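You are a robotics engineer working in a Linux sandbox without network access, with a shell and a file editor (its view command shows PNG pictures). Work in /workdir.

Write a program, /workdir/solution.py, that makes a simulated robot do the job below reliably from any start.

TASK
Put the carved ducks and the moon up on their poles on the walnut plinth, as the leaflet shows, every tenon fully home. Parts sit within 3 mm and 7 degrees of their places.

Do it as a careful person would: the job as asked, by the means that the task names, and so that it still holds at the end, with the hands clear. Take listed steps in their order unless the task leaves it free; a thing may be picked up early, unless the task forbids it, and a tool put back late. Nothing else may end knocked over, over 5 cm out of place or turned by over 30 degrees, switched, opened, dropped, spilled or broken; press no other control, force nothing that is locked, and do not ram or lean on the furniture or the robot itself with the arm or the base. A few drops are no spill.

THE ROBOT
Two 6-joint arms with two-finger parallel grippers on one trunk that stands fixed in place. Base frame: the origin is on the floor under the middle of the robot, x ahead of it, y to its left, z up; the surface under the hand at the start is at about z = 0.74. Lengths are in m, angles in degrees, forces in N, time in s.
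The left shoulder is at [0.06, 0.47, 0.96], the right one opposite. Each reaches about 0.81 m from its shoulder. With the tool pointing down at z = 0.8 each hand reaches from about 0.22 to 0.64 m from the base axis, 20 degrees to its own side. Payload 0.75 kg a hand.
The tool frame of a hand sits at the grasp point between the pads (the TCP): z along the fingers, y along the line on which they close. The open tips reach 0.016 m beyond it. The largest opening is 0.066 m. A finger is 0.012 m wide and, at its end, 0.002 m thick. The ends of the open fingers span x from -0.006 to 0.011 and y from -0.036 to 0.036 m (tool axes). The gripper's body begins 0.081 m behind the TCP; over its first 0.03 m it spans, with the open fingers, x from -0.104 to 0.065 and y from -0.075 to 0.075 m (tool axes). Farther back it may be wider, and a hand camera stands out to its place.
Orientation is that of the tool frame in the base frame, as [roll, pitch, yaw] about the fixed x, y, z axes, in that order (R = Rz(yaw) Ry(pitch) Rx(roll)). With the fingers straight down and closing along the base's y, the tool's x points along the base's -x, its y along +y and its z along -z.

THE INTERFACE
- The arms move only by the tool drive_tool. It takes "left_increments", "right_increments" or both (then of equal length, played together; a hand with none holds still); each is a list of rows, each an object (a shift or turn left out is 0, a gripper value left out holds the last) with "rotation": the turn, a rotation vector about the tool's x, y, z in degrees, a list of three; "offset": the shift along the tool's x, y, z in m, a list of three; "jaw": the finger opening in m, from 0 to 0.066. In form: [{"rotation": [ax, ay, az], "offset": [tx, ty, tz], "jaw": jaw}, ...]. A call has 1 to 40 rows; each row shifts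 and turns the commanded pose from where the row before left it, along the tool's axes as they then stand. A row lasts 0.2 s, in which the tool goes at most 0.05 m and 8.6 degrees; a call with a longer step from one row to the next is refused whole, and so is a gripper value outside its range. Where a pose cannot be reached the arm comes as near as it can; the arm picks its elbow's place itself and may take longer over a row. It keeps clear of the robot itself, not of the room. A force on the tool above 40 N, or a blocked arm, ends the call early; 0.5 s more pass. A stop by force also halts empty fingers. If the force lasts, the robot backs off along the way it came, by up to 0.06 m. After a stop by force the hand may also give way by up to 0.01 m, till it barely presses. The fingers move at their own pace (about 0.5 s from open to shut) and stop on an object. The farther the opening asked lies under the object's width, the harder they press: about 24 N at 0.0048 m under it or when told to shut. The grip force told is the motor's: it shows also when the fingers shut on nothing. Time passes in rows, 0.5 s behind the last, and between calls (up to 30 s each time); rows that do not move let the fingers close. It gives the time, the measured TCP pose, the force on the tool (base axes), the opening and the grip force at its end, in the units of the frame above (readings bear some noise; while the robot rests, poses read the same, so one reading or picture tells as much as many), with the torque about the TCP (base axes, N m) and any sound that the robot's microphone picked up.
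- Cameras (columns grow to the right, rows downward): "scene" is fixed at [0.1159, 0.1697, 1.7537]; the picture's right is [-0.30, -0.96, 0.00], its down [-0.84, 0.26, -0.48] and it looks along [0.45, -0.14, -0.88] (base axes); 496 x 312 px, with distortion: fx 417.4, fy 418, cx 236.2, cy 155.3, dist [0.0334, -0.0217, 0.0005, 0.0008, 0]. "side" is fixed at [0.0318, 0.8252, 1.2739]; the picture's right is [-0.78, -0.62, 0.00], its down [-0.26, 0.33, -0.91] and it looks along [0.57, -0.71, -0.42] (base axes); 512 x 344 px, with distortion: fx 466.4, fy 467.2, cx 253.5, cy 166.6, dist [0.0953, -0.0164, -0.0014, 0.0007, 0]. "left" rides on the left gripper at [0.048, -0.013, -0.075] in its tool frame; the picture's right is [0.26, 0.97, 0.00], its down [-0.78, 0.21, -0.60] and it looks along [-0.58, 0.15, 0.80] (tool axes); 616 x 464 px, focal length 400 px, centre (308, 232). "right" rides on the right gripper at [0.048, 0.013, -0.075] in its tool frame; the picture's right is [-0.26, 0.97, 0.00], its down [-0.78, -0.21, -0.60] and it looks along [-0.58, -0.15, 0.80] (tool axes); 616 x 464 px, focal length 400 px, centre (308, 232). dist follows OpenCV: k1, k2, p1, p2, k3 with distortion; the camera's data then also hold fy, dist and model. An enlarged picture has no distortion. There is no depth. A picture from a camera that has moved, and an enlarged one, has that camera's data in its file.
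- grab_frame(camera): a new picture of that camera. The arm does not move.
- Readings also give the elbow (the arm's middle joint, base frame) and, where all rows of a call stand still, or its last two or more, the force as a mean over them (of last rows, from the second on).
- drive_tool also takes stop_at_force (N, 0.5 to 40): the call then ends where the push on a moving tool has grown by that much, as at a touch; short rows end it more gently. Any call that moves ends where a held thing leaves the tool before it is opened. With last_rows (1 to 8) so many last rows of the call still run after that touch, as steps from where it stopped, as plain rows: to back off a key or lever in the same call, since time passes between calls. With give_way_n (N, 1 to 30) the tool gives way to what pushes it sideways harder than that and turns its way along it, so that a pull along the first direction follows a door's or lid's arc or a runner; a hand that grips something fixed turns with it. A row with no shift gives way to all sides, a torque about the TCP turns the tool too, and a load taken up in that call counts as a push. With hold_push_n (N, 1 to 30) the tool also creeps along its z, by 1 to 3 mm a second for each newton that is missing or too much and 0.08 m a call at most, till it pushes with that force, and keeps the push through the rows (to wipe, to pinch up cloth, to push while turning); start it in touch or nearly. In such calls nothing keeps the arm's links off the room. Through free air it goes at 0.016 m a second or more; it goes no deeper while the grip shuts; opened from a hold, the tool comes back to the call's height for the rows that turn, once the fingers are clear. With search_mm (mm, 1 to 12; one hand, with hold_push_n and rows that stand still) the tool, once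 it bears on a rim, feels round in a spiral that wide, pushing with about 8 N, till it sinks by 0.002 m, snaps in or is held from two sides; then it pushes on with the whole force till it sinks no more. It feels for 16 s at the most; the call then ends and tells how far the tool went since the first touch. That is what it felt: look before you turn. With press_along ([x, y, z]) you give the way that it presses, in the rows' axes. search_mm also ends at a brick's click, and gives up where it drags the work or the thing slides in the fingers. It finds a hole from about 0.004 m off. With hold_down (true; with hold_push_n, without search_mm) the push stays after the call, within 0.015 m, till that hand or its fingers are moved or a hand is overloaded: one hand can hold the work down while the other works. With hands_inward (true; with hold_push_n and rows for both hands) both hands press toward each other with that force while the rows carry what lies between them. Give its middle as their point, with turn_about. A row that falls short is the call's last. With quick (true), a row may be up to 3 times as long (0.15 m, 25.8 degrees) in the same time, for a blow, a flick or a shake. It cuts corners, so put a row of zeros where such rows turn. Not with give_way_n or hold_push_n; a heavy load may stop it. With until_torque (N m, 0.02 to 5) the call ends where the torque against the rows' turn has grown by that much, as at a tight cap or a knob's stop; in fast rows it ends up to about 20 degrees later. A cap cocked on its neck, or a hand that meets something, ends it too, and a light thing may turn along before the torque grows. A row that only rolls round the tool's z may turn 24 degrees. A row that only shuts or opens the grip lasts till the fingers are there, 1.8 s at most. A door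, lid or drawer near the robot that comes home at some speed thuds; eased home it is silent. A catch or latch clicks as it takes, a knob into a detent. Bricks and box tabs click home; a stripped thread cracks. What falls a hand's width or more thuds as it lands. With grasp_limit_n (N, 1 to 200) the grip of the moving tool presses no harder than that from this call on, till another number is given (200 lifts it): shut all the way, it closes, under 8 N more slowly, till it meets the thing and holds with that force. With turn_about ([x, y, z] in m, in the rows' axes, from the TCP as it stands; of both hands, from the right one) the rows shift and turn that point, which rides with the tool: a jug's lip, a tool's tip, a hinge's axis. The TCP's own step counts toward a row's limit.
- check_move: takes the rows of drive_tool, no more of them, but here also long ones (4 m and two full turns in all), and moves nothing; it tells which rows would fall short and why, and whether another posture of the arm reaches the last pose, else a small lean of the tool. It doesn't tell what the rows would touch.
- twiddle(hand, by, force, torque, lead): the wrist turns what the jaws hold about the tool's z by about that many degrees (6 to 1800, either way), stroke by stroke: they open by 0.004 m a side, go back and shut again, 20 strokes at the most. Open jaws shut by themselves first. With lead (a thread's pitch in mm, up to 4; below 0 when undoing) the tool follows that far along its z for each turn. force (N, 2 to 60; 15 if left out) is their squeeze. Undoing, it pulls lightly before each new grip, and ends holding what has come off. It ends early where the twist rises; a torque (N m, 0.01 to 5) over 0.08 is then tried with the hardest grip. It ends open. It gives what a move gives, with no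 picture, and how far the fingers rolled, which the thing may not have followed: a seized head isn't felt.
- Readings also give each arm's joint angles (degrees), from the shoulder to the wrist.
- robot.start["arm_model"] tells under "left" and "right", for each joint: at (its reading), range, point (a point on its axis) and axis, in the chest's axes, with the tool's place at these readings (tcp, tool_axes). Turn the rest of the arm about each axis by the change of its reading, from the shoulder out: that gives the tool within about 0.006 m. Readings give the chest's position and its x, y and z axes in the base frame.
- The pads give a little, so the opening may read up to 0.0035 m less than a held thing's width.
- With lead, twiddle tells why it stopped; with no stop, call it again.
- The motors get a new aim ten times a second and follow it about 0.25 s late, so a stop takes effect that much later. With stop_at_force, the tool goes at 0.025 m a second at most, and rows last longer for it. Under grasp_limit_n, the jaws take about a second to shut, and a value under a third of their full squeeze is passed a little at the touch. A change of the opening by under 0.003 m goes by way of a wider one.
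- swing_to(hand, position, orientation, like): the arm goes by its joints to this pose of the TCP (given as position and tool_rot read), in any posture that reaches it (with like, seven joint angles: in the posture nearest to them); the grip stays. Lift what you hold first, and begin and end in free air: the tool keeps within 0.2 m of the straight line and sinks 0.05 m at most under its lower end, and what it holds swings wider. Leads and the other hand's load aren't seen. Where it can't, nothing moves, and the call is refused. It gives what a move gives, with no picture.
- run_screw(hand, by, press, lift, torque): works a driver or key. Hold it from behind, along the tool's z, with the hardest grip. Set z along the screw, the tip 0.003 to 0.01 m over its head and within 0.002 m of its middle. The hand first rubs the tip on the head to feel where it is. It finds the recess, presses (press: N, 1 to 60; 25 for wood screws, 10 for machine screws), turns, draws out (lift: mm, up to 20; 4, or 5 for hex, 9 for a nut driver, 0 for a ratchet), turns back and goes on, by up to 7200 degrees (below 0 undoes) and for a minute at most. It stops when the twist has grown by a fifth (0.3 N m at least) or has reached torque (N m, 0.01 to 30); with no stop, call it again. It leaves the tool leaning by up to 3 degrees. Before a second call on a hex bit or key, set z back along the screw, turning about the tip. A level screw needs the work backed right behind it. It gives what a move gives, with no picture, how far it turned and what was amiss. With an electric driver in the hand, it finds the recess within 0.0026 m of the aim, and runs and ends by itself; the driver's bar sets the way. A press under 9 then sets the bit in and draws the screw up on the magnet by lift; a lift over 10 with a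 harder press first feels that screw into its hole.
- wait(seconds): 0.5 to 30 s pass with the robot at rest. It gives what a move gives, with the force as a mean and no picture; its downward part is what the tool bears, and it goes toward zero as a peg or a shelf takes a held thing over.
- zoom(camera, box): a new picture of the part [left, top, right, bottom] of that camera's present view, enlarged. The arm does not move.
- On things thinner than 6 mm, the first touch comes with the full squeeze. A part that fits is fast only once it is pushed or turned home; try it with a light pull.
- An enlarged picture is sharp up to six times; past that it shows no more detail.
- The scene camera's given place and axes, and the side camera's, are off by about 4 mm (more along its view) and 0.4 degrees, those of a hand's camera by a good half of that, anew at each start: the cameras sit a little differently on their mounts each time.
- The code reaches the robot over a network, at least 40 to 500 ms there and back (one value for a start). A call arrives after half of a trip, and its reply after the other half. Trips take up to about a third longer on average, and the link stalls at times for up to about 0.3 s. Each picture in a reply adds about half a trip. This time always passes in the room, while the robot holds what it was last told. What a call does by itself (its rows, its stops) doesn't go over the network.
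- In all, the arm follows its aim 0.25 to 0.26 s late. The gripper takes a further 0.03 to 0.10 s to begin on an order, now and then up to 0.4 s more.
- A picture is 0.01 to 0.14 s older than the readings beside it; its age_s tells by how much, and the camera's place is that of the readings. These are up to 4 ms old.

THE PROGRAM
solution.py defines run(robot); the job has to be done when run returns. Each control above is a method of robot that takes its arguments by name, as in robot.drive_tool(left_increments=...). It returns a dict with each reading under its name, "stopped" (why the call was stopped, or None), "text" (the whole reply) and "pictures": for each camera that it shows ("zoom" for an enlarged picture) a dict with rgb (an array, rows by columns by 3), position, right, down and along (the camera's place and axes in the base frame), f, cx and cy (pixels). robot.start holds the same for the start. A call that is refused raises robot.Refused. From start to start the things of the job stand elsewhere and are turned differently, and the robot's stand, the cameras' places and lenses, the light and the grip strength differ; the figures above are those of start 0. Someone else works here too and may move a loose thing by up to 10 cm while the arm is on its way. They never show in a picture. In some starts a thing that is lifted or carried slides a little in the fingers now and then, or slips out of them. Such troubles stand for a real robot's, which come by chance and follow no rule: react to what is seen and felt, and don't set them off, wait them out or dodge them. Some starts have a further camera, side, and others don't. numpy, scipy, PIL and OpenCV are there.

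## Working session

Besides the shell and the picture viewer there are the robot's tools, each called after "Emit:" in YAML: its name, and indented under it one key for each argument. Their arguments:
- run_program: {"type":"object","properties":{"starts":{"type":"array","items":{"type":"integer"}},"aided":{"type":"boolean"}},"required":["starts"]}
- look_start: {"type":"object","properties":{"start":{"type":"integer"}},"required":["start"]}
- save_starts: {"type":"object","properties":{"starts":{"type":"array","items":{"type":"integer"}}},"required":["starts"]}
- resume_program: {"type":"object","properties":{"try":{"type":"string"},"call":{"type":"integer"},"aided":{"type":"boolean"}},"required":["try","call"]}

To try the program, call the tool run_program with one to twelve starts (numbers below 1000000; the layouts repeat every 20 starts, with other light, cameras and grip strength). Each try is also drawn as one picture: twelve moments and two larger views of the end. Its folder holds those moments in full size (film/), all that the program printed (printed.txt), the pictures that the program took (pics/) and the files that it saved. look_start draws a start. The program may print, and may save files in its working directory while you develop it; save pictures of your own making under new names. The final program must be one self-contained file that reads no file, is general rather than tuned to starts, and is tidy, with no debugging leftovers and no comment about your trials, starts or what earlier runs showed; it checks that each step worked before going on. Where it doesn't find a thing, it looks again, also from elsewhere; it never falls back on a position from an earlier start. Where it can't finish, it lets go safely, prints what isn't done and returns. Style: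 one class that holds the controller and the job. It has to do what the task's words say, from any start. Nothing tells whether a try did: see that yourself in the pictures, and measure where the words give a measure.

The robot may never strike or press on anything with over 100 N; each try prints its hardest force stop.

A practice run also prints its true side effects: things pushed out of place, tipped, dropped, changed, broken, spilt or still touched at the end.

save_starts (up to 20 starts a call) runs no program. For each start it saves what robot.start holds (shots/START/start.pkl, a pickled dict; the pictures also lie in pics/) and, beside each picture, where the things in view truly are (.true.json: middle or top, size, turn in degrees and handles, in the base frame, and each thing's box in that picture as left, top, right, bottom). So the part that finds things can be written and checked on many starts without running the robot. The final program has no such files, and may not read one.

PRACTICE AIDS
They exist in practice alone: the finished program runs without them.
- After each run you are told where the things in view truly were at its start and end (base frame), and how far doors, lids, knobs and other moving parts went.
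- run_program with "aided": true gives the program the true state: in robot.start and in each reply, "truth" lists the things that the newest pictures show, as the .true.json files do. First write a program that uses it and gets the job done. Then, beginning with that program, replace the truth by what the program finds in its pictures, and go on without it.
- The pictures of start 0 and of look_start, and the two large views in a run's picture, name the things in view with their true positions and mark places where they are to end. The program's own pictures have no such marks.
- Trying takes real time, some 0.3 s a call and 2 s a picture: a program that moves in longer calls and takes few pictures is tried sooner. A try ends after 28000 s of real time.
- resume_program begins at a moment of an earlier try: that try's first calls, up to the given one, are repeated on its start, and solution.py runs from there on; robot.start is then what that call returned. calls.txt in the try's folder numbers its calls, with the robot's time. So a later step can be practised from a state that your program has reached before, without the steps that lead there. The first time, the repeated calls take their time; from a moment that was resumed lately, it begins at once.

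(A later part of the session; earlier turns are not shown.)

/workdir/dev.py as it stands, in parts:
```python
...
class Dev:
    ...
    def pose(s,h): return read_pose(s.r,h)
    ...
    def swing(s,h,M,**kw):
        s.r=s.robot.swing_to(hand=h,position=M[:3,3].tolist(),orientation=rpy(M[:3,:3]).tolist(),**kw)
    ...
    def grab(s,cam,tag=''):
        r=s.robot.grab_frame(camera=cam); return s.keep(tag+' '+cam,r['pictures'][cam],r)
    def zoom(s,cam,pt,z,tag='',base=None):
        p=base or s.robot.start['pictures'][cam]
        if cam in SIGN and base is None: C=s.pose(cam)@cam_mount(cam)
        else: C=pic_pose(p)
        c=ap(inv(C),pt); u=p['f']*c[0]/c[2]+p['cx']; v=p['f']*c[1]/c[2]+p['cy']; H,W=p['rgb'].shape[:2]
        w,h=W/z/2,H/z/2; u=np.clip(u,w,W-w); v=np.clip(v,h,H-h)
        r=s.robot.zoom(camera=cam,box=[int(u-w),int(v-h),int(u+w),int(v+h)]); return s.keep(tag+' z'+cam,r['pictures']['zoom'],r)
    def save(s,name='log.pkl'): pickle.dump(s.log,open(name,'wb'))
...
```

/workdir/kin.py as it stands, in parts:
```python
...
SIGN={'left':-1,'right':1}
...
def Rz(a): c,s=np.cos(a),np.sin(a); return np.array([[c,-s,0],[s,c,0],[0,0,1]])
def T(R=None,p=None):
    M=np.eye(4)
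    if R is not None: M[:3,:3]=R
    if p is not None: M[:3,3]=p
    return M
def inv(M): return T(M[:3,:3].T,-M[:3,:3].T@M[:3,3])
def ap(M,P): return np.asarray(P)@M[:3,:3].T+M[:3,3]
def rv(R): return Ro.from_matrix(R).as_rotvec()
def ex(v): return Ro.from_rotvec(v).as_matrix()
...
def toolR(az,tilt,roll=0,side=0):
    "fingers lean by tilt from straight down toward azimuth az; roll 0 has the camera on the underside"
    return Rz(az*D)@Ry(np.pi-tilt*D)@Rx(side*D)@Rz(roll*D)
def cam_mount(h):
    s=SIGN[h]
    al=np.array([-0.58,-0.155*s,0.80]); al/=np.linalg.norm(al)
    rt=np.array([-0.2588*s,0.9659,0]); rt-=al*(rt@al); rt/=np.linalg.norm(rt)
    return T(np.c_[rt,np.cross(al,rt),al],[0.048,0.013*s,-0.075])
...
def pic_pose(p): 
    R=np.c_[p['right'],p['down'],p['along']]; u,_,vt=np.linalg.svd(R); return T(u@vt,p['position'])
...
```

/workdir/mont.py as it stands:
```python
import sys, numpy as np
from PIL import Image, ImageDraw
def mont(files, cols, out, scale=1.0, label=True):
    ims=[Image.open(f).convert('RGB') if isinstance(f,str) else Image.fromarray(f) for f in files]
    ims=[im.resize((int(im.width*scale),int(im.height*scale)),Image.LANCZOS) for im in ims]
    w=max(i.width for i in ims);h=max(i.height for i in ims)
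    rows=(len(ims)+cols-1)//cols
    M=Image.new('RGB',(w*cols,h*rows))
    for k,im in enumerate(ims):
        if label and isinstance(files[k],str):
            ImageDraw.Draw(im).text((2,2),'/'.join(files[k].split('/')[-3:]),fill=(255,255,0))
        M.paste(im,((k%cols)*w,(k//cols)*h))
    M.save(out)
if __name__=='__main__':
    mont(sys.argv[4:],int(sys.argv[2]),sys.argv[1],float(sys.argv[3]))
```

View /workdir/tmp/a.png

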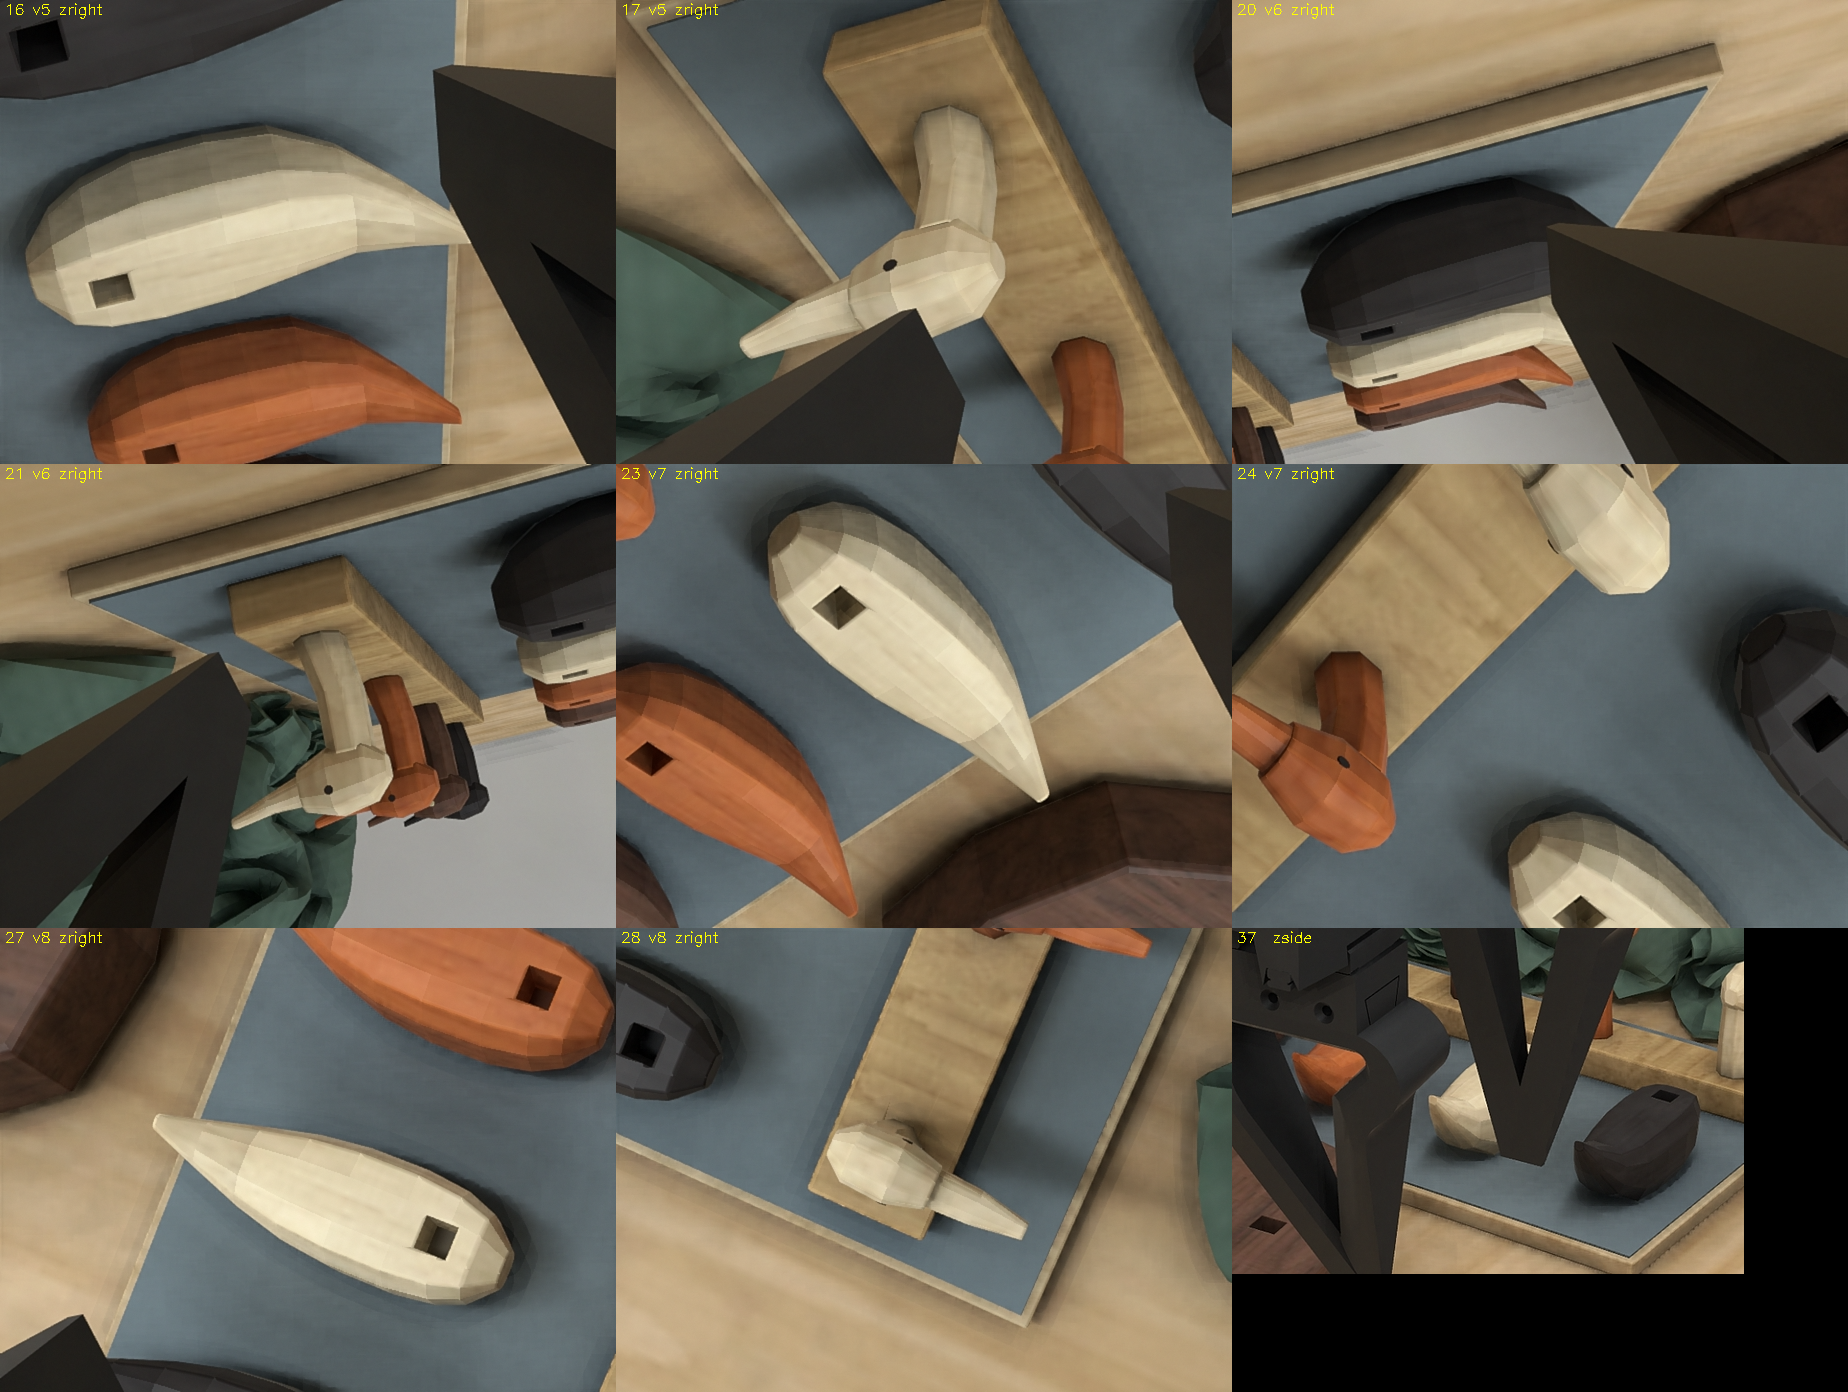

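```bash
cd /workdir; cat > rect.py <<'EOF'
from kin import *
import cv2
def proj(p,C,P):
    c=ap(inv(C),P); x=c[...,0]/c[...,2]; y=c[...,1]/c[...,2]
    if 'dist' in p:
        k1,k2,p1,p2,k3=p['dist']; r=x*x+y*y; g=1+r*(k1+r*(k2+r*k3))
        x,y=x*g+2*p1*x*y+p2*(r+2*x*x),y*g+p1*(r+2*y*y)+2*p2*x*y
    return np.stack([p['f']*x+p['cx'],p.get('fy',p['f'])*y+p['cy']],-1)
def rect(p,C,O,U,V,ur,vr,s,grid=10,gamma=0.7):
    "u to the right, v up, in mm"
    u=np.arange(ur[0],ur[1],1/s); v=np.arange(vr[1],vr[0],-1/s)
    P=np.array(O)+(u[None,:,None]*np.array(U)+v[:,None,None]*np.array(V))/1000
    m=proj(p,C,P).astype(np.float32)
    im=cv2.remap(p['rgb'],m[...,0],m[...,1],cv2.INTER_CUBIC); im=(255*(im/255.)**gamma).astype(np.uint8)
    ov=im.copy()
    for a in range(int(np.ceil(ur[0]/grid))*grid,int(ur[1]),grid):
        x=int(round((a-ur[0])*s)); cv2.line(ov,(x,0),(x,im.shape[0]),(0,255,255),1); cv2.putText(im,str(a),(x+1,10),0,0.33,(255,0,255)); cv2.putText(ov,str(a),(x+1,10),0,0.33,(255,0,255))
    for a in range(int(np.ceil(vr[0]/grid))*grid,int(vr[1]),grid):
        y=int(round((vr[1]-a)*s)); cv2.line(ov,(0,y),(im.shape[1],y),(0,255,255),1); cv2.putText(im,str(a),(0,y-1),0,0.33,(255,0,255)); cv2.putText(ov,str(a),(0,y-1),0,0.33,(255,0,255))
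    return cv2.addWeighted(im,0.75,ov,0.25,0)
EOF
cat > solution.py <<'EOF'
import sys; sys.path.insert(0,'/workdir')
from dev import *
def run(robot):
    d=Dev(robot)
    d.swing('left',T(toolR(0,0),[0.28,0.6,1.0]))
    d.swing('right',T(toolR(0,0),[0.28,-0.45,1.0]))
    t={x['name']:x for x in robot.start['truth']}
    pl=np.array(t['walnut plinth']['centre']); 
    for c in('scene','side'):
        d.grab(c)
        for pt,z in((pl,3),(pl+[0,0.08,0.02],6),(pl+[0,-0.08,0.02],6),([0.56,0.42,0.8],3.5),([0.555,-0.155,0.76],3.5),([0.51,-0.11,0.77],6),([0.49,-0.216,0.79],6),([0.76,0.15,0.83],3.5)):
            d.zoom(c,pt,z)
    d.save()
EOF
```

```text
(no output)
```

Emit:
run_program:
  starts: [6,13,8]
  aided: true

```text
start 6: the program ran to its end; ended at 11 s after 20 calls; force stops 0; side effects: none; picture: runs/005_start6/film.png
truly, at the start (base frame, m): walnut plinth middle [0.55, 0.13, 0.758], turned -90.0 degrees; shortest pole middle [0.52, 0.363, 0.787], turned -90.0 degrees; cherry duck body middle [0.587, -0.11, 0.767], turned -90.0 degrees; cherry duck head middle [0.523, -0.216, 0.781], turned -90.0 degrees; short pole middle [0.521, 0.493, 0.8], turned -90.0 degrees; black duck body middle [0.459, -0.11, 0.767], turned -90.0 degrees; black duck head middle [0.651, -0.216, 0.781], turned -90.0 degrees; middle pole middle [0.521, 0.428, 0.812], turned -90.0 degrees; pale duck body middle [0.523, -0.11, 0.767], turned -90.0 degrees; pale duck head middle [0.459, -0.216, 0.781], turned -90.0 degrees; long pole middle [0.621, 0.492, 0.825], turned -90.0 degrees; walnut duck body middle [0.651, -0.11, 0.767], turned -90.0 degrees; walnut duck head middle [0.587, -0.216, 0.781], turned -90.0 degrees; longest pole middle [0.621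, 0.427, 0.837], turned -90.0 degrees; gilded moon middle [0.62, 0.362, 0.789], turned -90.0 degrees; green t-shirt middle [0.608, -0.36, 0.784]
truly, at the end (base frame, m): walnut plinth middle [0.55, 0.13, 0.758], turned -90.0 degrees; shortest pole middle [0.52, 0.363, 0.787], turned -90.0 degrees; cherry duck body middle [0.587, -0.11, 0.767], turned -90.0 degrees; cherry duck head middle [0.523, -0.216, 0.781], turned -90.0 degrees; short pole middle [0.521, 0.493, 0.8], turned -90.0 degrees; black duck body middle [0.459, -0.11, 0.767], turned -90.0 degrees; black duck head middle [0.651, -0.216, 0.781], turned -90.0 degrees; middle pole middle [0.521, 0.428, 0.812], turned -90.0 degrees; pale duck body middle [0.523, -0.11, 0.767], turned -90.0 degrees; pale duck head middle [0.459, -0.216, 0.781], turned -90.0 degrees; long pole middle [0.621, 0.492, 0.825], turned -90.0 degrees; walnut duck body middle [0.651, -0.11, 0.767], turned -90.0 degrees; walnut duck head middle [0.587, -0.216, 0.781], turned -90.0 degrees; longest pole middle [0.621, 0.427, 0.837], turned -90.0 degrees; gilded moon middle [0.62, 0.362, 0.789], turned -90.0 degrees; blue duster middle [0.484, 0.624, 0.755]
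pic 0  scene
pic 1  zscene
pic 2  zscene
pic 3  zscene
pic 4  zscene
pic 5  zscene
pic 6  zscene
pic 7  zscene
pic 8  zscene
pic 9  side
pic 10  zside
pic 11  zside
pic 12  zside
pic 13  zside
pic 14  zside
pic 15  zside
pic 16  zside
pic 17  zside

start 13: the program ran to its end; ended at 7 s after 20 calls; force stops 0; side effects: none; picture: runs/005_start13/film.png
truly, at the start (base frame, m): walnut plinth middle [0.53, 0.127, 0.758], turned -83.0 degrees; shortest pole middle [0.51, 0.345, 0.787], turned -90.0 degrees; cherry duck body middle [0.587, -0.11, 0.767], turned -90.0 degrees; cherry duck head middle [0.523, -0.215, 0.781], turned -90.0 degrees; short pole middle [0.51, 0.475, 0.8], turned -90.0 degrees; black duck body middle [0.459, -0.11, 0.767], turned -90.0 degrees; black duck head middle [0.651, -0.215, 0.781], turned -90.0 degrees; middle pole middle [0.51, 0.41, 0.812], turned -90.0 degrees; pale duck body middle [0.523, -0.11, 0.767], turned -90.0 degrees; pale duck head middle [0.459, -0.215, 0.781], turned -90.0 degrees; long pole middle [0.61, 0.475, 0.825], turned -90.0 degrees; walnut duck body middle [0.651, -0.11, 0.767], turned -90.0 degrees; walnut duck head middle [0.587, -0.215, 0.781], turned -90.0 degrees; longest pole middle [0.61, 0.41, 0.837], turned -90.0 degrees; gilded moon middle [0.61, 0.345, 0.789], turned -90.0 degrees; duck board middle [0.555, -0.155, 0.751], turned -90.0 degrees
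truly, at the end (base frame, m): walnut plinth middle [0.53, 0.127, 0.758], turned -83.0 degrees; shortest pole middle [0.51, 0.345, 0.787], turned -90.0 degrees; cherry duck body middle [0.587, -0.11, 0.767], turned -90.0 degrees; cherry duck head middle [0.523, -0.215, 0.781], turned -90.0 degrees; short pole middle [0.51, 0.475, 0.8], turned -90.0 degrees; black duck body middle [0.459, -0.11, 0.767], turned -90.0 degrees; black duck head middle [0.651, -0.215, 0.781], turned -90.0 degrees; middle pole middle [0.51, 0.41, 0.812], turned -90.0 degrees; pale duck body middle [0.523, -0.11, 0.767], turned -90.0 degrees; pale duck head middle [0.459, -0.215, 0.781], turned -90.0 degrees; long pole middle [0.61, 0.475, 0.825], turned -90.0 degrees; walnut duck body middle [0.651, -0.11, 0.767], turned -90.0 degrees; walnut duck head middle [0.587, -0.215, 0.781], turned -90.0 degrees; longest pole middle [0.61, 0.41, 0.837], turned -90.0 degrees; gilded moon middle [0.61, 0.345, 0.789], turned -90.0 degrees; blue duster middle [0.483, 0.624, 0.755]
pic 0  scene
pic 1  zscene
pic 2  zscene
pic 3  zscene
pic 4  zscene
pic 5  zscene
pic 6  zscene
pic 7  zscene
pic 8  zscene
pic 9  side
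pic 10  zside
pic 11  zside
pic 12  zside
pic 13  zside
pic 14  zside
pic 15  zside
pic 16  zside
pic 17  zside

start 8: the program ran to its end; ended at 13 s after 20 calls; force stops 0; side effects: none; picture: runs/005_start8/film.png
truly, at the start (base frame, m): walnut plinth middle [0.55, 0.13, 0.758], turned -90.0 degrees; shortest pole middle [0.526, 0.363, 0.787], turned -79.0 degrees; cherry duck body middle [0.587, -0.11, 0.767], turned -90.0 degrees; cherry duck head middle [0.523, -0.215, 0.781], turned -90.0 degrees; short pole middle [0.503, 0.491, 0.8], turned -79.0 degrees; black duck body middle [0.459, -0.11, 0.767], turned -90.0 degrees; black duck head middle [0.651, -0.215, 0.781], turned -90.0 degrees; middle pole middle [0.514, 0.427, 0.812], turned -79.0 degrees; pale duck body middle [0.523, -0.11, 0.767], turned -90.0 degrees; pale duck head middle [0.459, -0.215, 0.781], turned -90.0 degrees; long pole middle [0.601, 0.509, 0.825], turned -79.0 degrees; walnut duck body middle [0.651, -0.11, 0.767], turned -90.0 degrees; walnut duck head middle [0.587, -0.215, 0.781], turned -90.0 degrees; longest pole middle [0.613, 0.445, 0.837], turned -79.0 degrees; gilded moon middle [0.625, 0.382, 0.789], turned -79.0 degrees; duck board middle [0.555, -0.155, 0.751], turned -90.0 degrees
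truly, at the end (base frame, m): walnut plinth middle [0.55, 0.13, 0.758], turned -90.0 degrees; shortest pole middle [0.526, 0.363, 0.787], turned -79.0 degrees; cherry duck body middle [0.587, -0.11, 0.767], turned -90.0 degrees; cherry duck head middle [0.523, -0.215, 0.781], turned -90.0 degrees; short pole middle [0.503, 0.491, 0.8], turned -79.0 degrees; black duck body middle [0.459, -0.11, 0.767], turned -90.0 degrees; black duck head middle [0.651, -0.215, 0.781], turned -90.0 degrees; middle pole middle [0.514, 0.427, 0.812], turned -79.0 degrees; pale duck body middle [0.523, -0.11, 0.767], turned -90.0 degrees; pale duck head middle [0.459, -0.215, 0.781], turned -90.0 degrees; long pole middle [0.601, 0.509, 0.825], turned -79.0 degrees; walnut duck body middle [0.651, -0.11, 0.767], turned -90.0 degrees; walnut duck head middle [0.587, -0.215, 0.781], turned -90.0 degrees; longest pole middle [0.613, 0.445, 0.837], turned -79.0 degrees; gilded moon middle [0.625, 0.382, 0.789], turned -79.0 degrees; blue duster middle [0.483, 0.624, 0.755]
pic 0  scene
pic 1  zscene
pic 2  zscene
pic 3  zscene
pic 4  zscene
pic 5  zscene
pic 6  zscene
pic 7  zscene
pic 8  zscene
pic 9  side
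pic 10  zside
pic 11  zside
pic 12  zside
pic 13  zside
pic 14  zside
pic 15  zside
pic 16  zside
pic 17  zside
```

```bash
cd /workdir; cat > show.py <<'EOF'
import sys,pickle,numpy as np,cv2,glob
from mont import mont
def rdir(run):
    a=str(run).split('_'); return sorted(glob.glob(f'runs/{int(a[0]):03d}_start'+(a[1] if len(a)>1 else '*')))[0]
def load(run):
    return pickle.load(open(rdir(run)+'/log.pkl','rb'))
if __name__=='__main__':
    L=load(sys.argv[1]); ims=[]
    for k in sys.argv[4:]:
        im=L[int(k)]['rgb'].copy(); cv2.putText(im,k+' '+L[int(k)]['tag'],(4,14),0,0.5,(255,255,0)); ims.append(im)
    mont(ims,int(sys.argv[2]),'tmp/a.png',float(sys.argv[3]))
EOF
python3 - <<'EOF'
from rect import *; from show import *
L=load('5_6')
p=L[1]; a=rect(p,pic_pose(p),[0.55,0.13,0.777],[0,-1,0],[1,0,0],(-170,170),(-85,85),4)
p=L[4]; b=rect(p,pic_pose(p),[0.57,0.428,0.765],[0,-1,0],[1,0,0],(-110,110),(-95,95),3)
p=L[5]; c=rect(p,pic_pose(p),[0.555,-0.155,0.749],[0,-1,0],[1,0,0],(-115,115),(-145,145),3)
M=np.zeros((a.shape[0]+c.shape[0],a.shape[1],3),np.uint8); M[:a.shape[0]]=a; M[a.shape[0]:a.shape[0]+b.shape[0],:b.shape[1]]=b; M[a.shape[0]:,b.shape[1]:b.shape[1]+c.shape[1]]=c
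cv2.imwrite('tmp/a.png',M[...,::-1])
EOF
```

```text
(no output)
```

View /workdir/tmp/a.png

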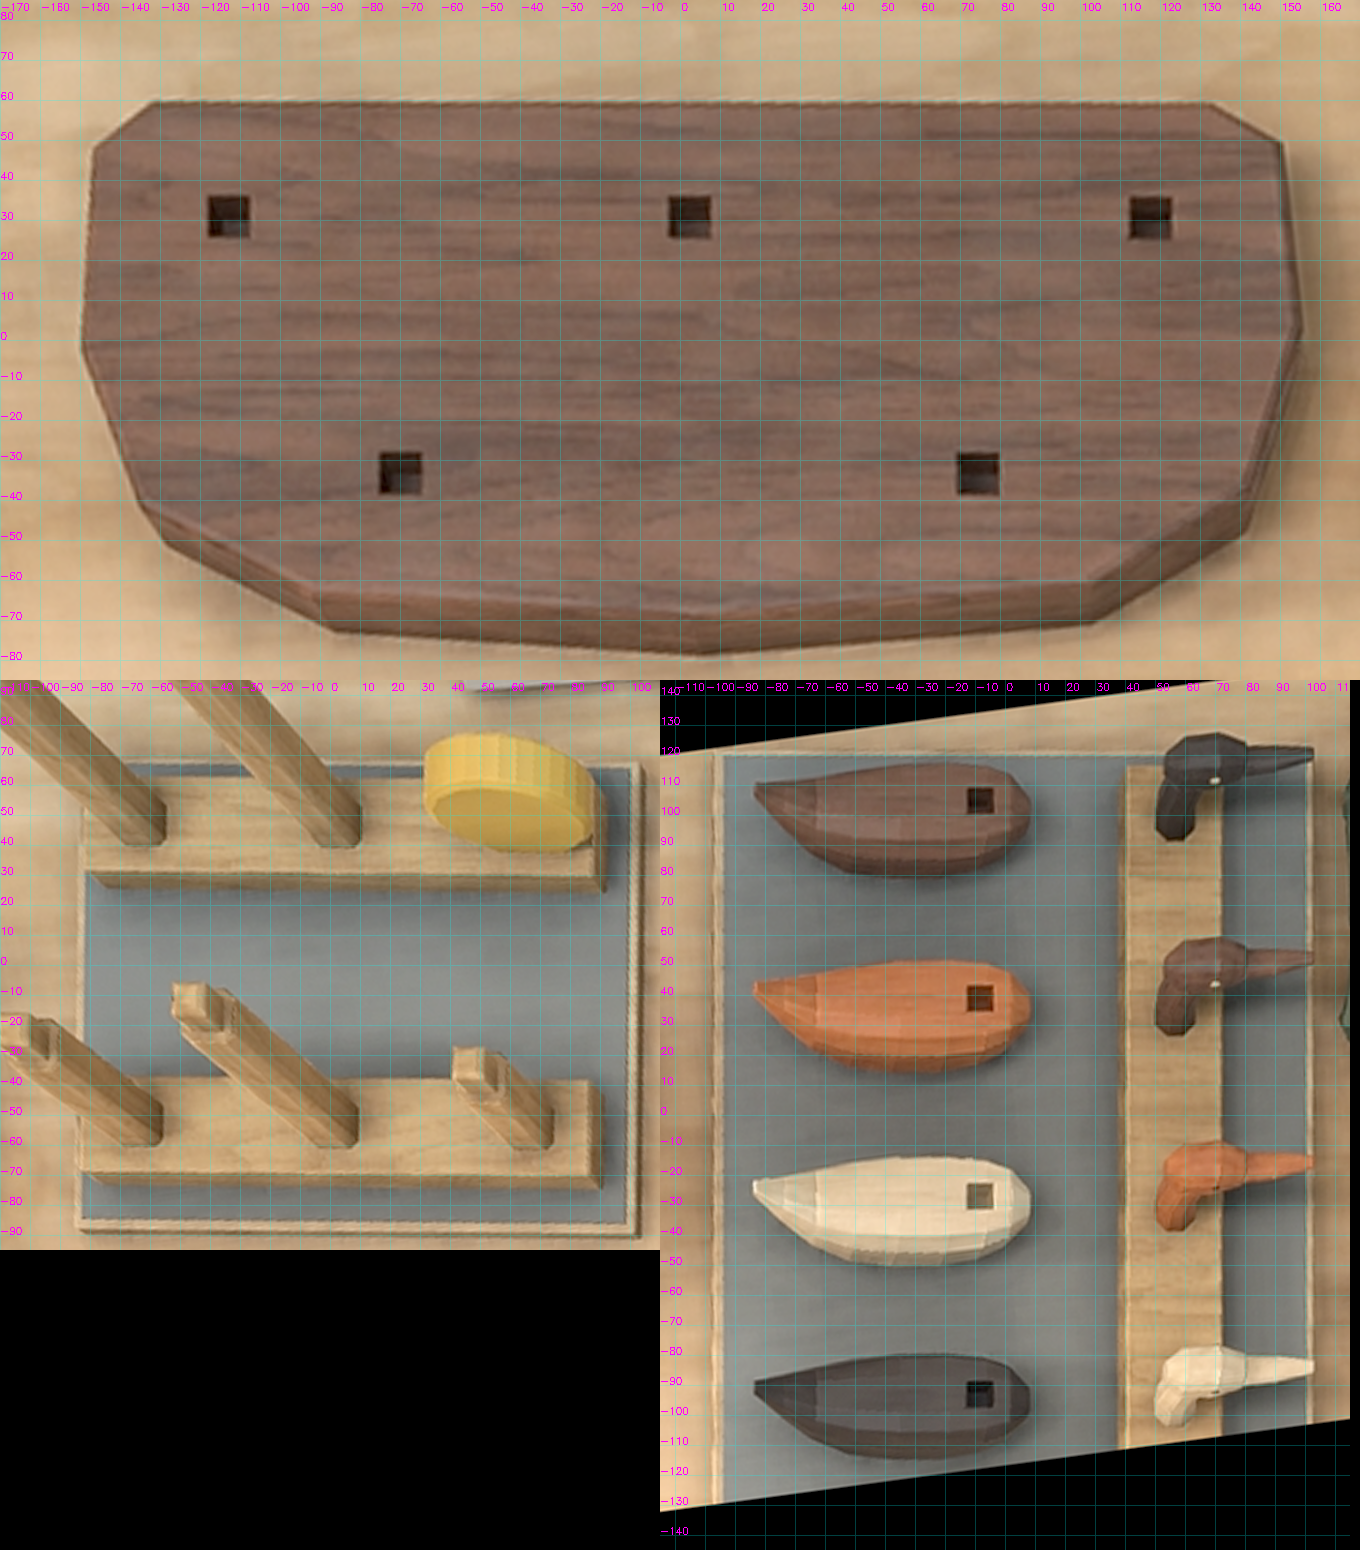

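```bash
cd /workdir; cat > eng.py <<'EOF'
"modelling engine (development only)"
from kin import *
import cv2
from scipy.spatial import ConvexHull
from rect import proj
def hull(P):
    P=np.asarray(P,float); h=ConvexHull(P); eq=h.equations; E=[]
    for i,nb in enumerate(h.neighbors):
        for k,j in enumerate(nb):
            if j>i and eq[i,:3]@eq[j,:3]<0.99999:
                a,b=np.delete(h.simplices[i],k); E.append((a,b,i,j))
    E=np.array(E); _,u=np.unique(np.round(eq*[1,1,1,100],4),axis=0,return_index=True)
    return E[:,:2],eq[E[:,2],:3],eq[E[:,3],:3],eq[u]
def build(pieces):
    "pieces: list of (kind, points); kind 's' solid, 'l' closed line on a surface facing +z, 'd' facing -z"
    V=[];E=[];N1=[];N2=[];PL=[];own=[];o=0;flat=[]
    for kind,P in pieces:
        P=np.asarray(P,float)
        if kind=='s':
            e,n1,n2,pl=hull(P); PL.append(pl); own+=[len(PL)-1]*len(e); flat+=[False]*len(e)
        else:
            n=len(P); e=np.c_[np.arange(n),(np.arange(n)+1)%n]; n1=n2=np.tile([0,0,1. if kind=='l' else -1.],(n,1)); own+=[-1]*n; flat+=[True]*n
        V.append(P);E.append(e+o);N1.append(n1);N2.append(n2);o+=len(P)
    return dict(V=np.vstack(V),E=np.vstack(E),N1=np.vstack(N1),N2=np.vstack(N2),PL=PL,own=np.array(own),flat=np.array(flat))
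def blocked(PL,c,P,grow=0,skip=0.0008):
    d=c-P; L=np.linalg.norm(d,axis=1); d=d/L[:,None]; out=np.zeros(len(P),bool)
    for pl in PL:
        a=d@pl[:,:3].T; b=-(P@pl[:,:3].T+pl[:,3]-grow)
        a=np.where(np.abs(a)<1e-9,1e-9,a); t=b/a
        lo=np.where(a<0,t,-9).max(1); hi=np.where(a>0,t,9).min(1)
        out|=np.minimum(hi,L)-np.maximum(lo,0)>skip
    return out
def samples(m,M,p,C,step=10,crease=35):
    "M object pose, C camera pose. returns ia, ib, t, silhouette flag"
    c=ap(inv(M),C[:3,3]); V=m['V']; A=V[m['E'][:,0]]; B=V[m['E'][:,1]]; d=c-(A+B)/2; d/=np.linalg.norm(d,axis=1)[:,None]
    f1=(m['N1']*d).sum(1); f2=(m['N2']*d).sum(1); ang=(m['N1']*m['N2']).sum(1)
    sil=f1*f2<0; use=sil|((np.minimum(f1,f2)>0.1)&((ang<np.cos(crease*D))|m['flat']))
    X=inv(C)@M; a=ap(X,A); b=ap(X,B); z=np.maximum(np.minimum(a[:,2],b[:,2]),0.05)
    px=np.linalg.norm(np.cross(B-A,d),axis=1)*p['f']/z
    use&=(px>2.5)&(np.maximum(a[:,2],b[:,2])>0.02)
    idx=np.nonzero(use)[0]; n=np.clip(np.round(px[idx]/step),1,200).astype(int)
    e=np.repeat(idx,n); k=np.repeat(n,n); t=(np.arange(len(e))-np.repeat(np.cumsum(n)-n,n)+0.5)/k
    P=A[e]+(B-A)[e]*t[:,None]; q=ap(X,P); uv=proj(p,np.eye(4),q); H,W=p['rgb'].shape[:2]
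    ok=(q[:,2]>0.02)&(uv[:,0]>3)&(uv[:,0]<W-4)&(uv[:,1]>3)&(uv[:,1]<H-4)
    e,k,t,P,uv=e[ok],k[ok],t[ok],P[ok],uv[ok]
    tg=proj(p,np.eye(4),ap(X,P+(B-A)[e]*(0.02/k)[:,None]))-uv; ln=np.linalg.norm(tg,axis=1)+1e-9; tg/=ln[:,None]
    nn=np.c_[tg[:,1],-tg[:,0]]; o=(m['N1']+m['N2'])[e]
    s=np.sign(((proj(p,np.eye(4),ap(X,P+o*1e-4))-uv)*nn).sum(1)); nn*=np.where(s==0,1,s)[:,None]
    on=o/np.linalg.norm(o,axis=1)[:,None]
    return dict(a=m['E'][e,0],b=m['E'][e,1],t=t,sil=sil[e],flat=m['flat'][e],uv=uv,n=nn,len=ln*50,W=ap(M,P+on*0.00015))
def feat(rgb):
    g=np.log(cv2.GaussianBlur(rgb.astype(np.float32),(0,0),0.7)+12)
    return g@np.array([[1/3,1.5,.75],[1/3,-1.5,.75],[1/3,0,-1.5]],np.float32)
def profiles(F,S,R):
    d=np.arange(-R-1,R+1.01,0.5); tg=np.c_[-S['n'][:,1],S['n'][:,0]]; acc=0
    for t in(-.36,-.18,0,.18,.36):
        m=(S['uv']+tg*(S['len']*t)[:,None])[:,None,:]+S['n'][:,None,:]*d[None,:,None]
        acc=acc+cv2.remap(F,m[...,0].astype(np.float32),m[...,1].astype(np.float32),cv2.INTER_LINEAR,borderMode=cv2.BORDER_REPLICATE)/5
    g=np.linalg.norm(acc[:,4:]-acc[:,:-4],axis=2); return d[2:-2],g
def peaks(d,g,K=4):
    pk=np.zeros_like(g); pk[:,1:-1]=np.where((g[:,1:-1]>=g[:,:-2])&(g[:,1:-1]>g[:,2:]),g[:,1:-1],0)
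    i=np.clip(np.argsort(-pk,1)[:,:K],1,g.shape[1]-2); r=np.arange(len(g))[:,None]
    a,b,c=g[r,i-1],g[r,i],g[r,i+1]; off=np.clip(0.5*(a-c)/np.minimum(a-2*b+c,-1e-9),-.5,.5)
    return d[i]+off*0.5,pk[r,i]
def sub(S,k): return {a:b[k] for a,b in S.items()}
def visible(objs,p,C,occ=(),step=10,crease=35):
    out=[]
    for m,M in objs:
        S=samples(m,M,p,C,step,crease); ok=np.ones(len(S['t']),bool)
        for m2,M2,g in [(a,b,0) for a,b in objs]+list(occ):
            if ok.any(): ok[ok]=~blocked(m2['PL'],ap(inv(M2),C[:3,3]),ap(inv(M2),S['W'][ok]),g)
        out.append(sub(S,ok))
    return out
def draw(p,Ss,scale=1,gamma=0.75):
    im=cv2.resize((255*(p['rgb']/255.)**gamma).astype(np.uint8),None,fx=scale,fy=scale,interpolation=cv2.INTER_CUBIC)
    for S in Ss:
        for uv,n,l,s in zip(S['uv'],S['n'],S['len'],S['sil']):
            t=np.array([-n[1],n[0]])*l*0.25; c=(uv+0.5)*scale-0.5
            cv2.line(im,tuple(((c-t*scale)*8).astype(int)),tuple(((c+t*scale)*8).astype(int)),(0,255,0) if s else (255,0,255),1,cv2.LINE_AA,3)
    return im
def tw(x): return T(ex(x[3:6]),x[:3])
def coarse(p,C,objs,occ=(),rng=60,rots=(-4,-2,0,2,4)):
    "turn the camera so that the model's edges meet the picture's"
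    F=feat(p['rgb']); gx=cv2.Sobel(F,-1,1,0)/4; gy=cv2.Sobel(F,-1,0,1)/4
    Ss=visible(objs,p,C,occ); uv=np.vstack([S['uv'] for S in Ss]); n=np.vstack([S['n'] for S in Ss])
    mag=np.sqrt((gx*gx+gy*gy).sum(2))+1e-6; maps=[]
    for k in range(8):
        a=k*np.pi/8; r=np.linalg.norm(gx*np.cos(a)+gy*np.sin(a),axis=2); r=np.minimum(r/0.25,1)*(r/mag)**8
        r=cv2.GaussianBlur(cv2.dilate(r.astype(np.float32),np.ones((3,3))),(0,0),2); maps.append(np.pad(r,rng+40))
    best=(-1,); c=uv.mean(0)
    for rot in rots:
      for sc in(0.96,1,1.04):
        Q=(uv-c)@Rz(rot*D)[:2,:2].T*sc+c; o=np.round((np.arctan2(n[:,1],n[:,0])+rot*D)/(np.pi/8)).astype(int)%8; acc=np.zeros((2*rng+1,2*rng+1))
        for (u,v),k in zip(np.round(Q).astype(int)+40,o):
            w=maps[k][max(v,0):v+2*rng+1,max(u,0):u+2*rng+1]
            if w.shape==acc.shape: acc+=w
        j=np.unravel_index(acc.argmax(),acc.shape)
        if acc[j]>best[0]: best=(acc[j],Q+[j[1]-rng,j[0]-rng])
    W=np.vstack([S['W'] for S in Ss])
    from scipy.optimize import least_squares
    x=least_squares(lambda x:np.r_[(proj(p,C@tw(x),W)-best[1]).ravel()/3,x[:3]/0.005,x[3:]/0.05],np.zeros(6),x_scale=0.01).x
    return C@tw(x)
EOF
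cat > shapes.py <<'EOF'
from eng import *
import json,os
P0=dict(
 outline=[-134,63,131,63,148,52,152,6,139,-34,98,-58,0,-65,-94,-59,-137,-37,-152,2,-149,52], pl=[37,0.0], hole=[10.6],
 holes=[-115,34,0,34,115,34,-72,-30,72,-30],
 rack=[93,78,8,90,75,9,83,16,25,50], pole=[8,3,5,14,1.2,2], moon=[26,9,23,1.5,2],
 board=[100,127.5,8,97,124.5,9,50,17,112,23], bodyx=[-45], headx=[50],
 # body rings: x, bottom z, top z, half width
 rings=[45.5,12,22,5, 39,3,30,11, 29,0,32,14.5, 12,0,32,15.5, -8,0,32,15, -25,6,30.5,10.5, -45.5,34,37,1.5],
 sect=[0.35,0.75,0.75,1,0.28], neckhole=[29,4.3,32],
 neck=[0,0,6.5,6.5, -2,16,6,6, 0,34,6,6],
 skull=[-7.5,40,3,4, -4,40,6.5,8, 4,41,7.5,8.5, 12,40,6,6.5, 17,39,4,4.5], beak=[15,38.5,4,3.5, 37.5,35,2,1])
def params():
    P={k:np.array(v,float) for k,v in P0.items()}
    if os.path.exists('params.json'):
        for k,v in json.load(open('params.json')).items():
            if k in P and len(v)==len(P[k]): P[k]=np.array(v)
    return P
def prism(xy,*zs): return np.array([[x,y,z] for z in zs for x,y in xy])
def sq(a,b,cx=0,cy=0): return np.array([[-a,-b],[a,-b],[a,b],[-a,b]])+[cx,cy]
def mm(L): return [(k,np.asarray(p,float)/1000) for k,p in L]
def plinth(P):
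    o=P['outline'].reshape(-1,2); h=P['hole'][0]/2
    return mm([('s',prism(o,0,P['pl'][0]))]+[('l',prism(sq(h,h,*c),P['pl'][0])) for c in P['holes'].reshape(-1,2)])
def rack(P):
    a,b,h,ma,mb,mh,ra,rb,rh,ry=P['rack']
    return mm([('s',prism(sq(a,b),0,h)),('l',prism(sq(ma,mb),mh))]+[('s',prism(sq(ra,rb,0,y),mh,rh)) for y in(-ry,ry)])
def board(P):
    a,b,h,ma,mb,mh,rx,ra,rb,rh=P['board']
    return mm([('s',prism(sq(a,b),0,h)),('l',prism(sq(ma,mb),mh)),('s',prism(sq(ra,rb,rx,0),mh,rh))])
def pole(P,L):
    w,c,t,tl,ti,th=P['pole']; o=[[sx*a,sy*b] for sx in(-1,1) for sy in(-1,1) for a,b in((w,w-c),(w-c,w))]
    return mm([('s',prism(o,0,L)),('s',np.r_[prism(sq(t,t),L,L+tl-th),prism(sq(t-ti,t-ti),L+tl)])])
def moon(P):
    r,w,zc,b,bw=P['moon']; a0=np.arccos(zc/r); a=np.linspace(a0,2*np.pi-a0,27); out=[]
    for rr,y in((r-b,-w),(r,-w+bw),(r,w-bw),(r-b,w)): out+=[[rr*np.sin(t),y,max(zc-rr*np.cos(t),0) if 0<i<26 else 0] for i,t in enumerate(a)]
    return mm([('s',out)])
def body(P):
    a,b,c,_,e=P['sect']; S=np.array([[sy*y,sz*z] for sy in(-1,1) for sz in(-1,1) for y,z in((a,1),(b,c),(1,e))])
    R=[np.c_[np.full(len(S),x),S[:,0]*w,(z0+z1)/2+S[:,1]*(z1-z0)/2] for x,z0,z1,w in P['rings'].reshape(-1,4)]
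    x,h,z=P['neckhole']
    return mm([('s',np.vstack(R[:-1])),('s',np.vstack(R[-2:])),('l',prism(sq(h,h,x,0),z+0.1))])
def head(P):
    a=(np.arange(8)+0.5)*np.pi/4; c,s=np.cos(a)/np.cos(np.pi/8),np.sin(a)/np.cos(np.pi/8)
    N=[np.c_[x+c*ra,s*rb,np.full(8,z)] for x,z,ra,rb in P['neck'].reshape(-1,4)]
    f=lambda k:np.vstack([np.c_[np.full(8,x),c*w,z+s*h] for x,z,w,h in P[k].reshape(-1,4)])
    return mm([('s',np.vstack(N[:2])),('s',np.vstack(N[1:])),('s',f('skull')),('s',f('beak'))])
def scene(P):
    "list of (group, pieces, local pose)"
    rh=P['rack'][8]/1000; ry=P['rack'][9]/1000
    L=[('plinth',plinth(P),T()),('rack',rack(P),T()),('board',board(P),T()),('rack',moon(P),T(None,[.065,ry,rh]))]
    L+=[('rack',pole(P,l),T(None,[x,y*ry,rh])) for l,x,y in((45,.065,-1),(70,-.065,-1),(95,0,-1),(120,-.065,1),(145,0,1))]
    b=body(P); h=head(P)
    for y in(-.096,-.032,.032,.096):
        L+=[('board',b,T(None,[P['bodyx'][0]/1000,y,P['board'][5]/1000])),('board',h,T(None,[P['headx'][0]/1000,y,P['board'][9]/1000]))]
    return L
def finger(w,side):
    return [('s',np.array([[x,side*(w/2+y),z] for x,y,z in[(-.006,0,.016),(.007,0,.016),(-.006,.003,.016),(.007,.003,.016),(-.03,0,-.06),(.022,0,-.06),(-.03,.045,-.06),(.022,.045,-.06)]]))]
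def groups(truth):
    t={x['name']:x for x in truth}; f=lambda c,y:T(Rz(y*D),[c[0],c[1],0.74])
    a,b=[np.array(t[k]['centre']) for k in('middle pole','longest pole')]
    return {'plinth':f(t['walnut plinth']['centre'],t['walnut plinth']['yaw']),'rack':f((a+b)/2,t['middle pole']['yaw']),'board':f([0.555,-0.155],-90)}
EOF
cat > views.py <<'EOF'
from shapes import *; from show import load
def truth_of(i): return pickle.load(open(f'shots/{i}/start.pkl','rb')) and json.load(open(f'shots/{i}/pics/000_scene.true.json'))['things']
import pickle
def occ_of(p,C):
    for h in SIGN:
        if p['tag'].endswith(h):
            w=p['read'][h+'_grip_width']; return [(build(finger(w,-1)+finger(w,1)),C@inv(cam_mount(h)),0.003)]
    return []
if __name__=='__main__':
    P=params(); sc=scene(P); V=[]
    for run,st in(('4',0),('5_6',6),('5_13',13),('5_8',8)):
        G=groups(truth_of(st)); objs=[(build(pc),G[g]@M) for g,pc,M in sc]; L=load(run); cur=None
        for i,p in enumerate(L):
            if run=='4' and i>=30: break
            if not p['tag'].split()[-1].startswith('z'):
                C=pic_pose(p); C=coarse(p,C,objs,occ_of(p,C),rng=50 if run=='4' else 8,rots=(-4,-2,0,2,4) if run=='4' else (0,))
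                V.append(dict(run=run,st=st,C=C,pics=[p],ids=[i])); E=inv(pic_pose(p))@C; print(run,i,E[:3,3]*1000,rv(E[:3,:3])/D)
            elif i not in(8,17) or run=='4': V[-1]['pics'].append(p); V[-1]['ids'].append(i)
    pickle.dump(V,open('tmp/views.pkl','wb'))
    from mont import mont
    ims=[]
    for v in V[:9]:
        G=groups(truth_of(v['st'])); objs=[(build(pc),G[g]@M) for g,pc,M in sc]; p=v['pics'][0]
        ims.append(draw(p,visible(objs,p,v['C'],occ_of(p,v['C']))))
    mont(ims,3,'tmp/a.png',0.9)
EOF
time python3 views.py
```

```text
4 0 [ -3.00708092   1.28174836 -10.52397752] [ 0.70778179  0.239955   -1.98929225]
4 3 [-3.15516428 -1.00925988  1.51465132] [ 0.52100758 -2.06807115 -2.25149308]
4 6 [2.09705087 0.13101001 0.81737456] [ 0.59853132  1.22028632 -3.86596852]
4 9 [ 7.43838482  1.59162294 -0.52660231] [-2.15716104  2.90865862 -1.47507054]
4 12 [  9.9258778    5.10475696 -15.94779972] [-0.9166142   1.12621976 -1.6908216 ]
4 15 [  0.07931679  -0.48390776 -10.48084271] [-0.41169817  2.70591457  2.15023662]
4 19 [-1.14766716  0.35881214 -3.44028125] [2.75592998 1.92050841 2.53094628]
4 22 [ 1.50776194  1.47388018 -2.85397339] [-1.65396027  0.10055986 -0.05889594]
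4 26 [ -1.95816223  -1.19614861 -10.51134096] [ 1.09051279 -0.66018872 -0.01706728]
5_6 0 [-0.56266745 -0.16106447  0.40189264] [ 0.13032223 -0.09965991 -0.01089932]
5_6 9 [ 0.22885006 -0.54163437 -0.81938253] [-0.14940774  0.22449716 -0.02806254]
5_13 0 [ 0.48890761 -0.30272885  0.37531471] [0.26200517 0.10819137 0.00477867]
5_13 9 [-0.19779688  0.49835218  0.78954435] [ 0.02843647  0.24932025 -0.04756267]
5_8 0 [ 0.39794601 -0.12344418 -0.40949867] [-0.00755195  0.10916334 -0.00642386]
5_8 9 [ 0.27354558 -0.01015315 -2.25554211] [0.37165792 0.23095522 0.0049687 ]
real	0m13.559s
user	0m9.790s
sys	0m3.312s
```

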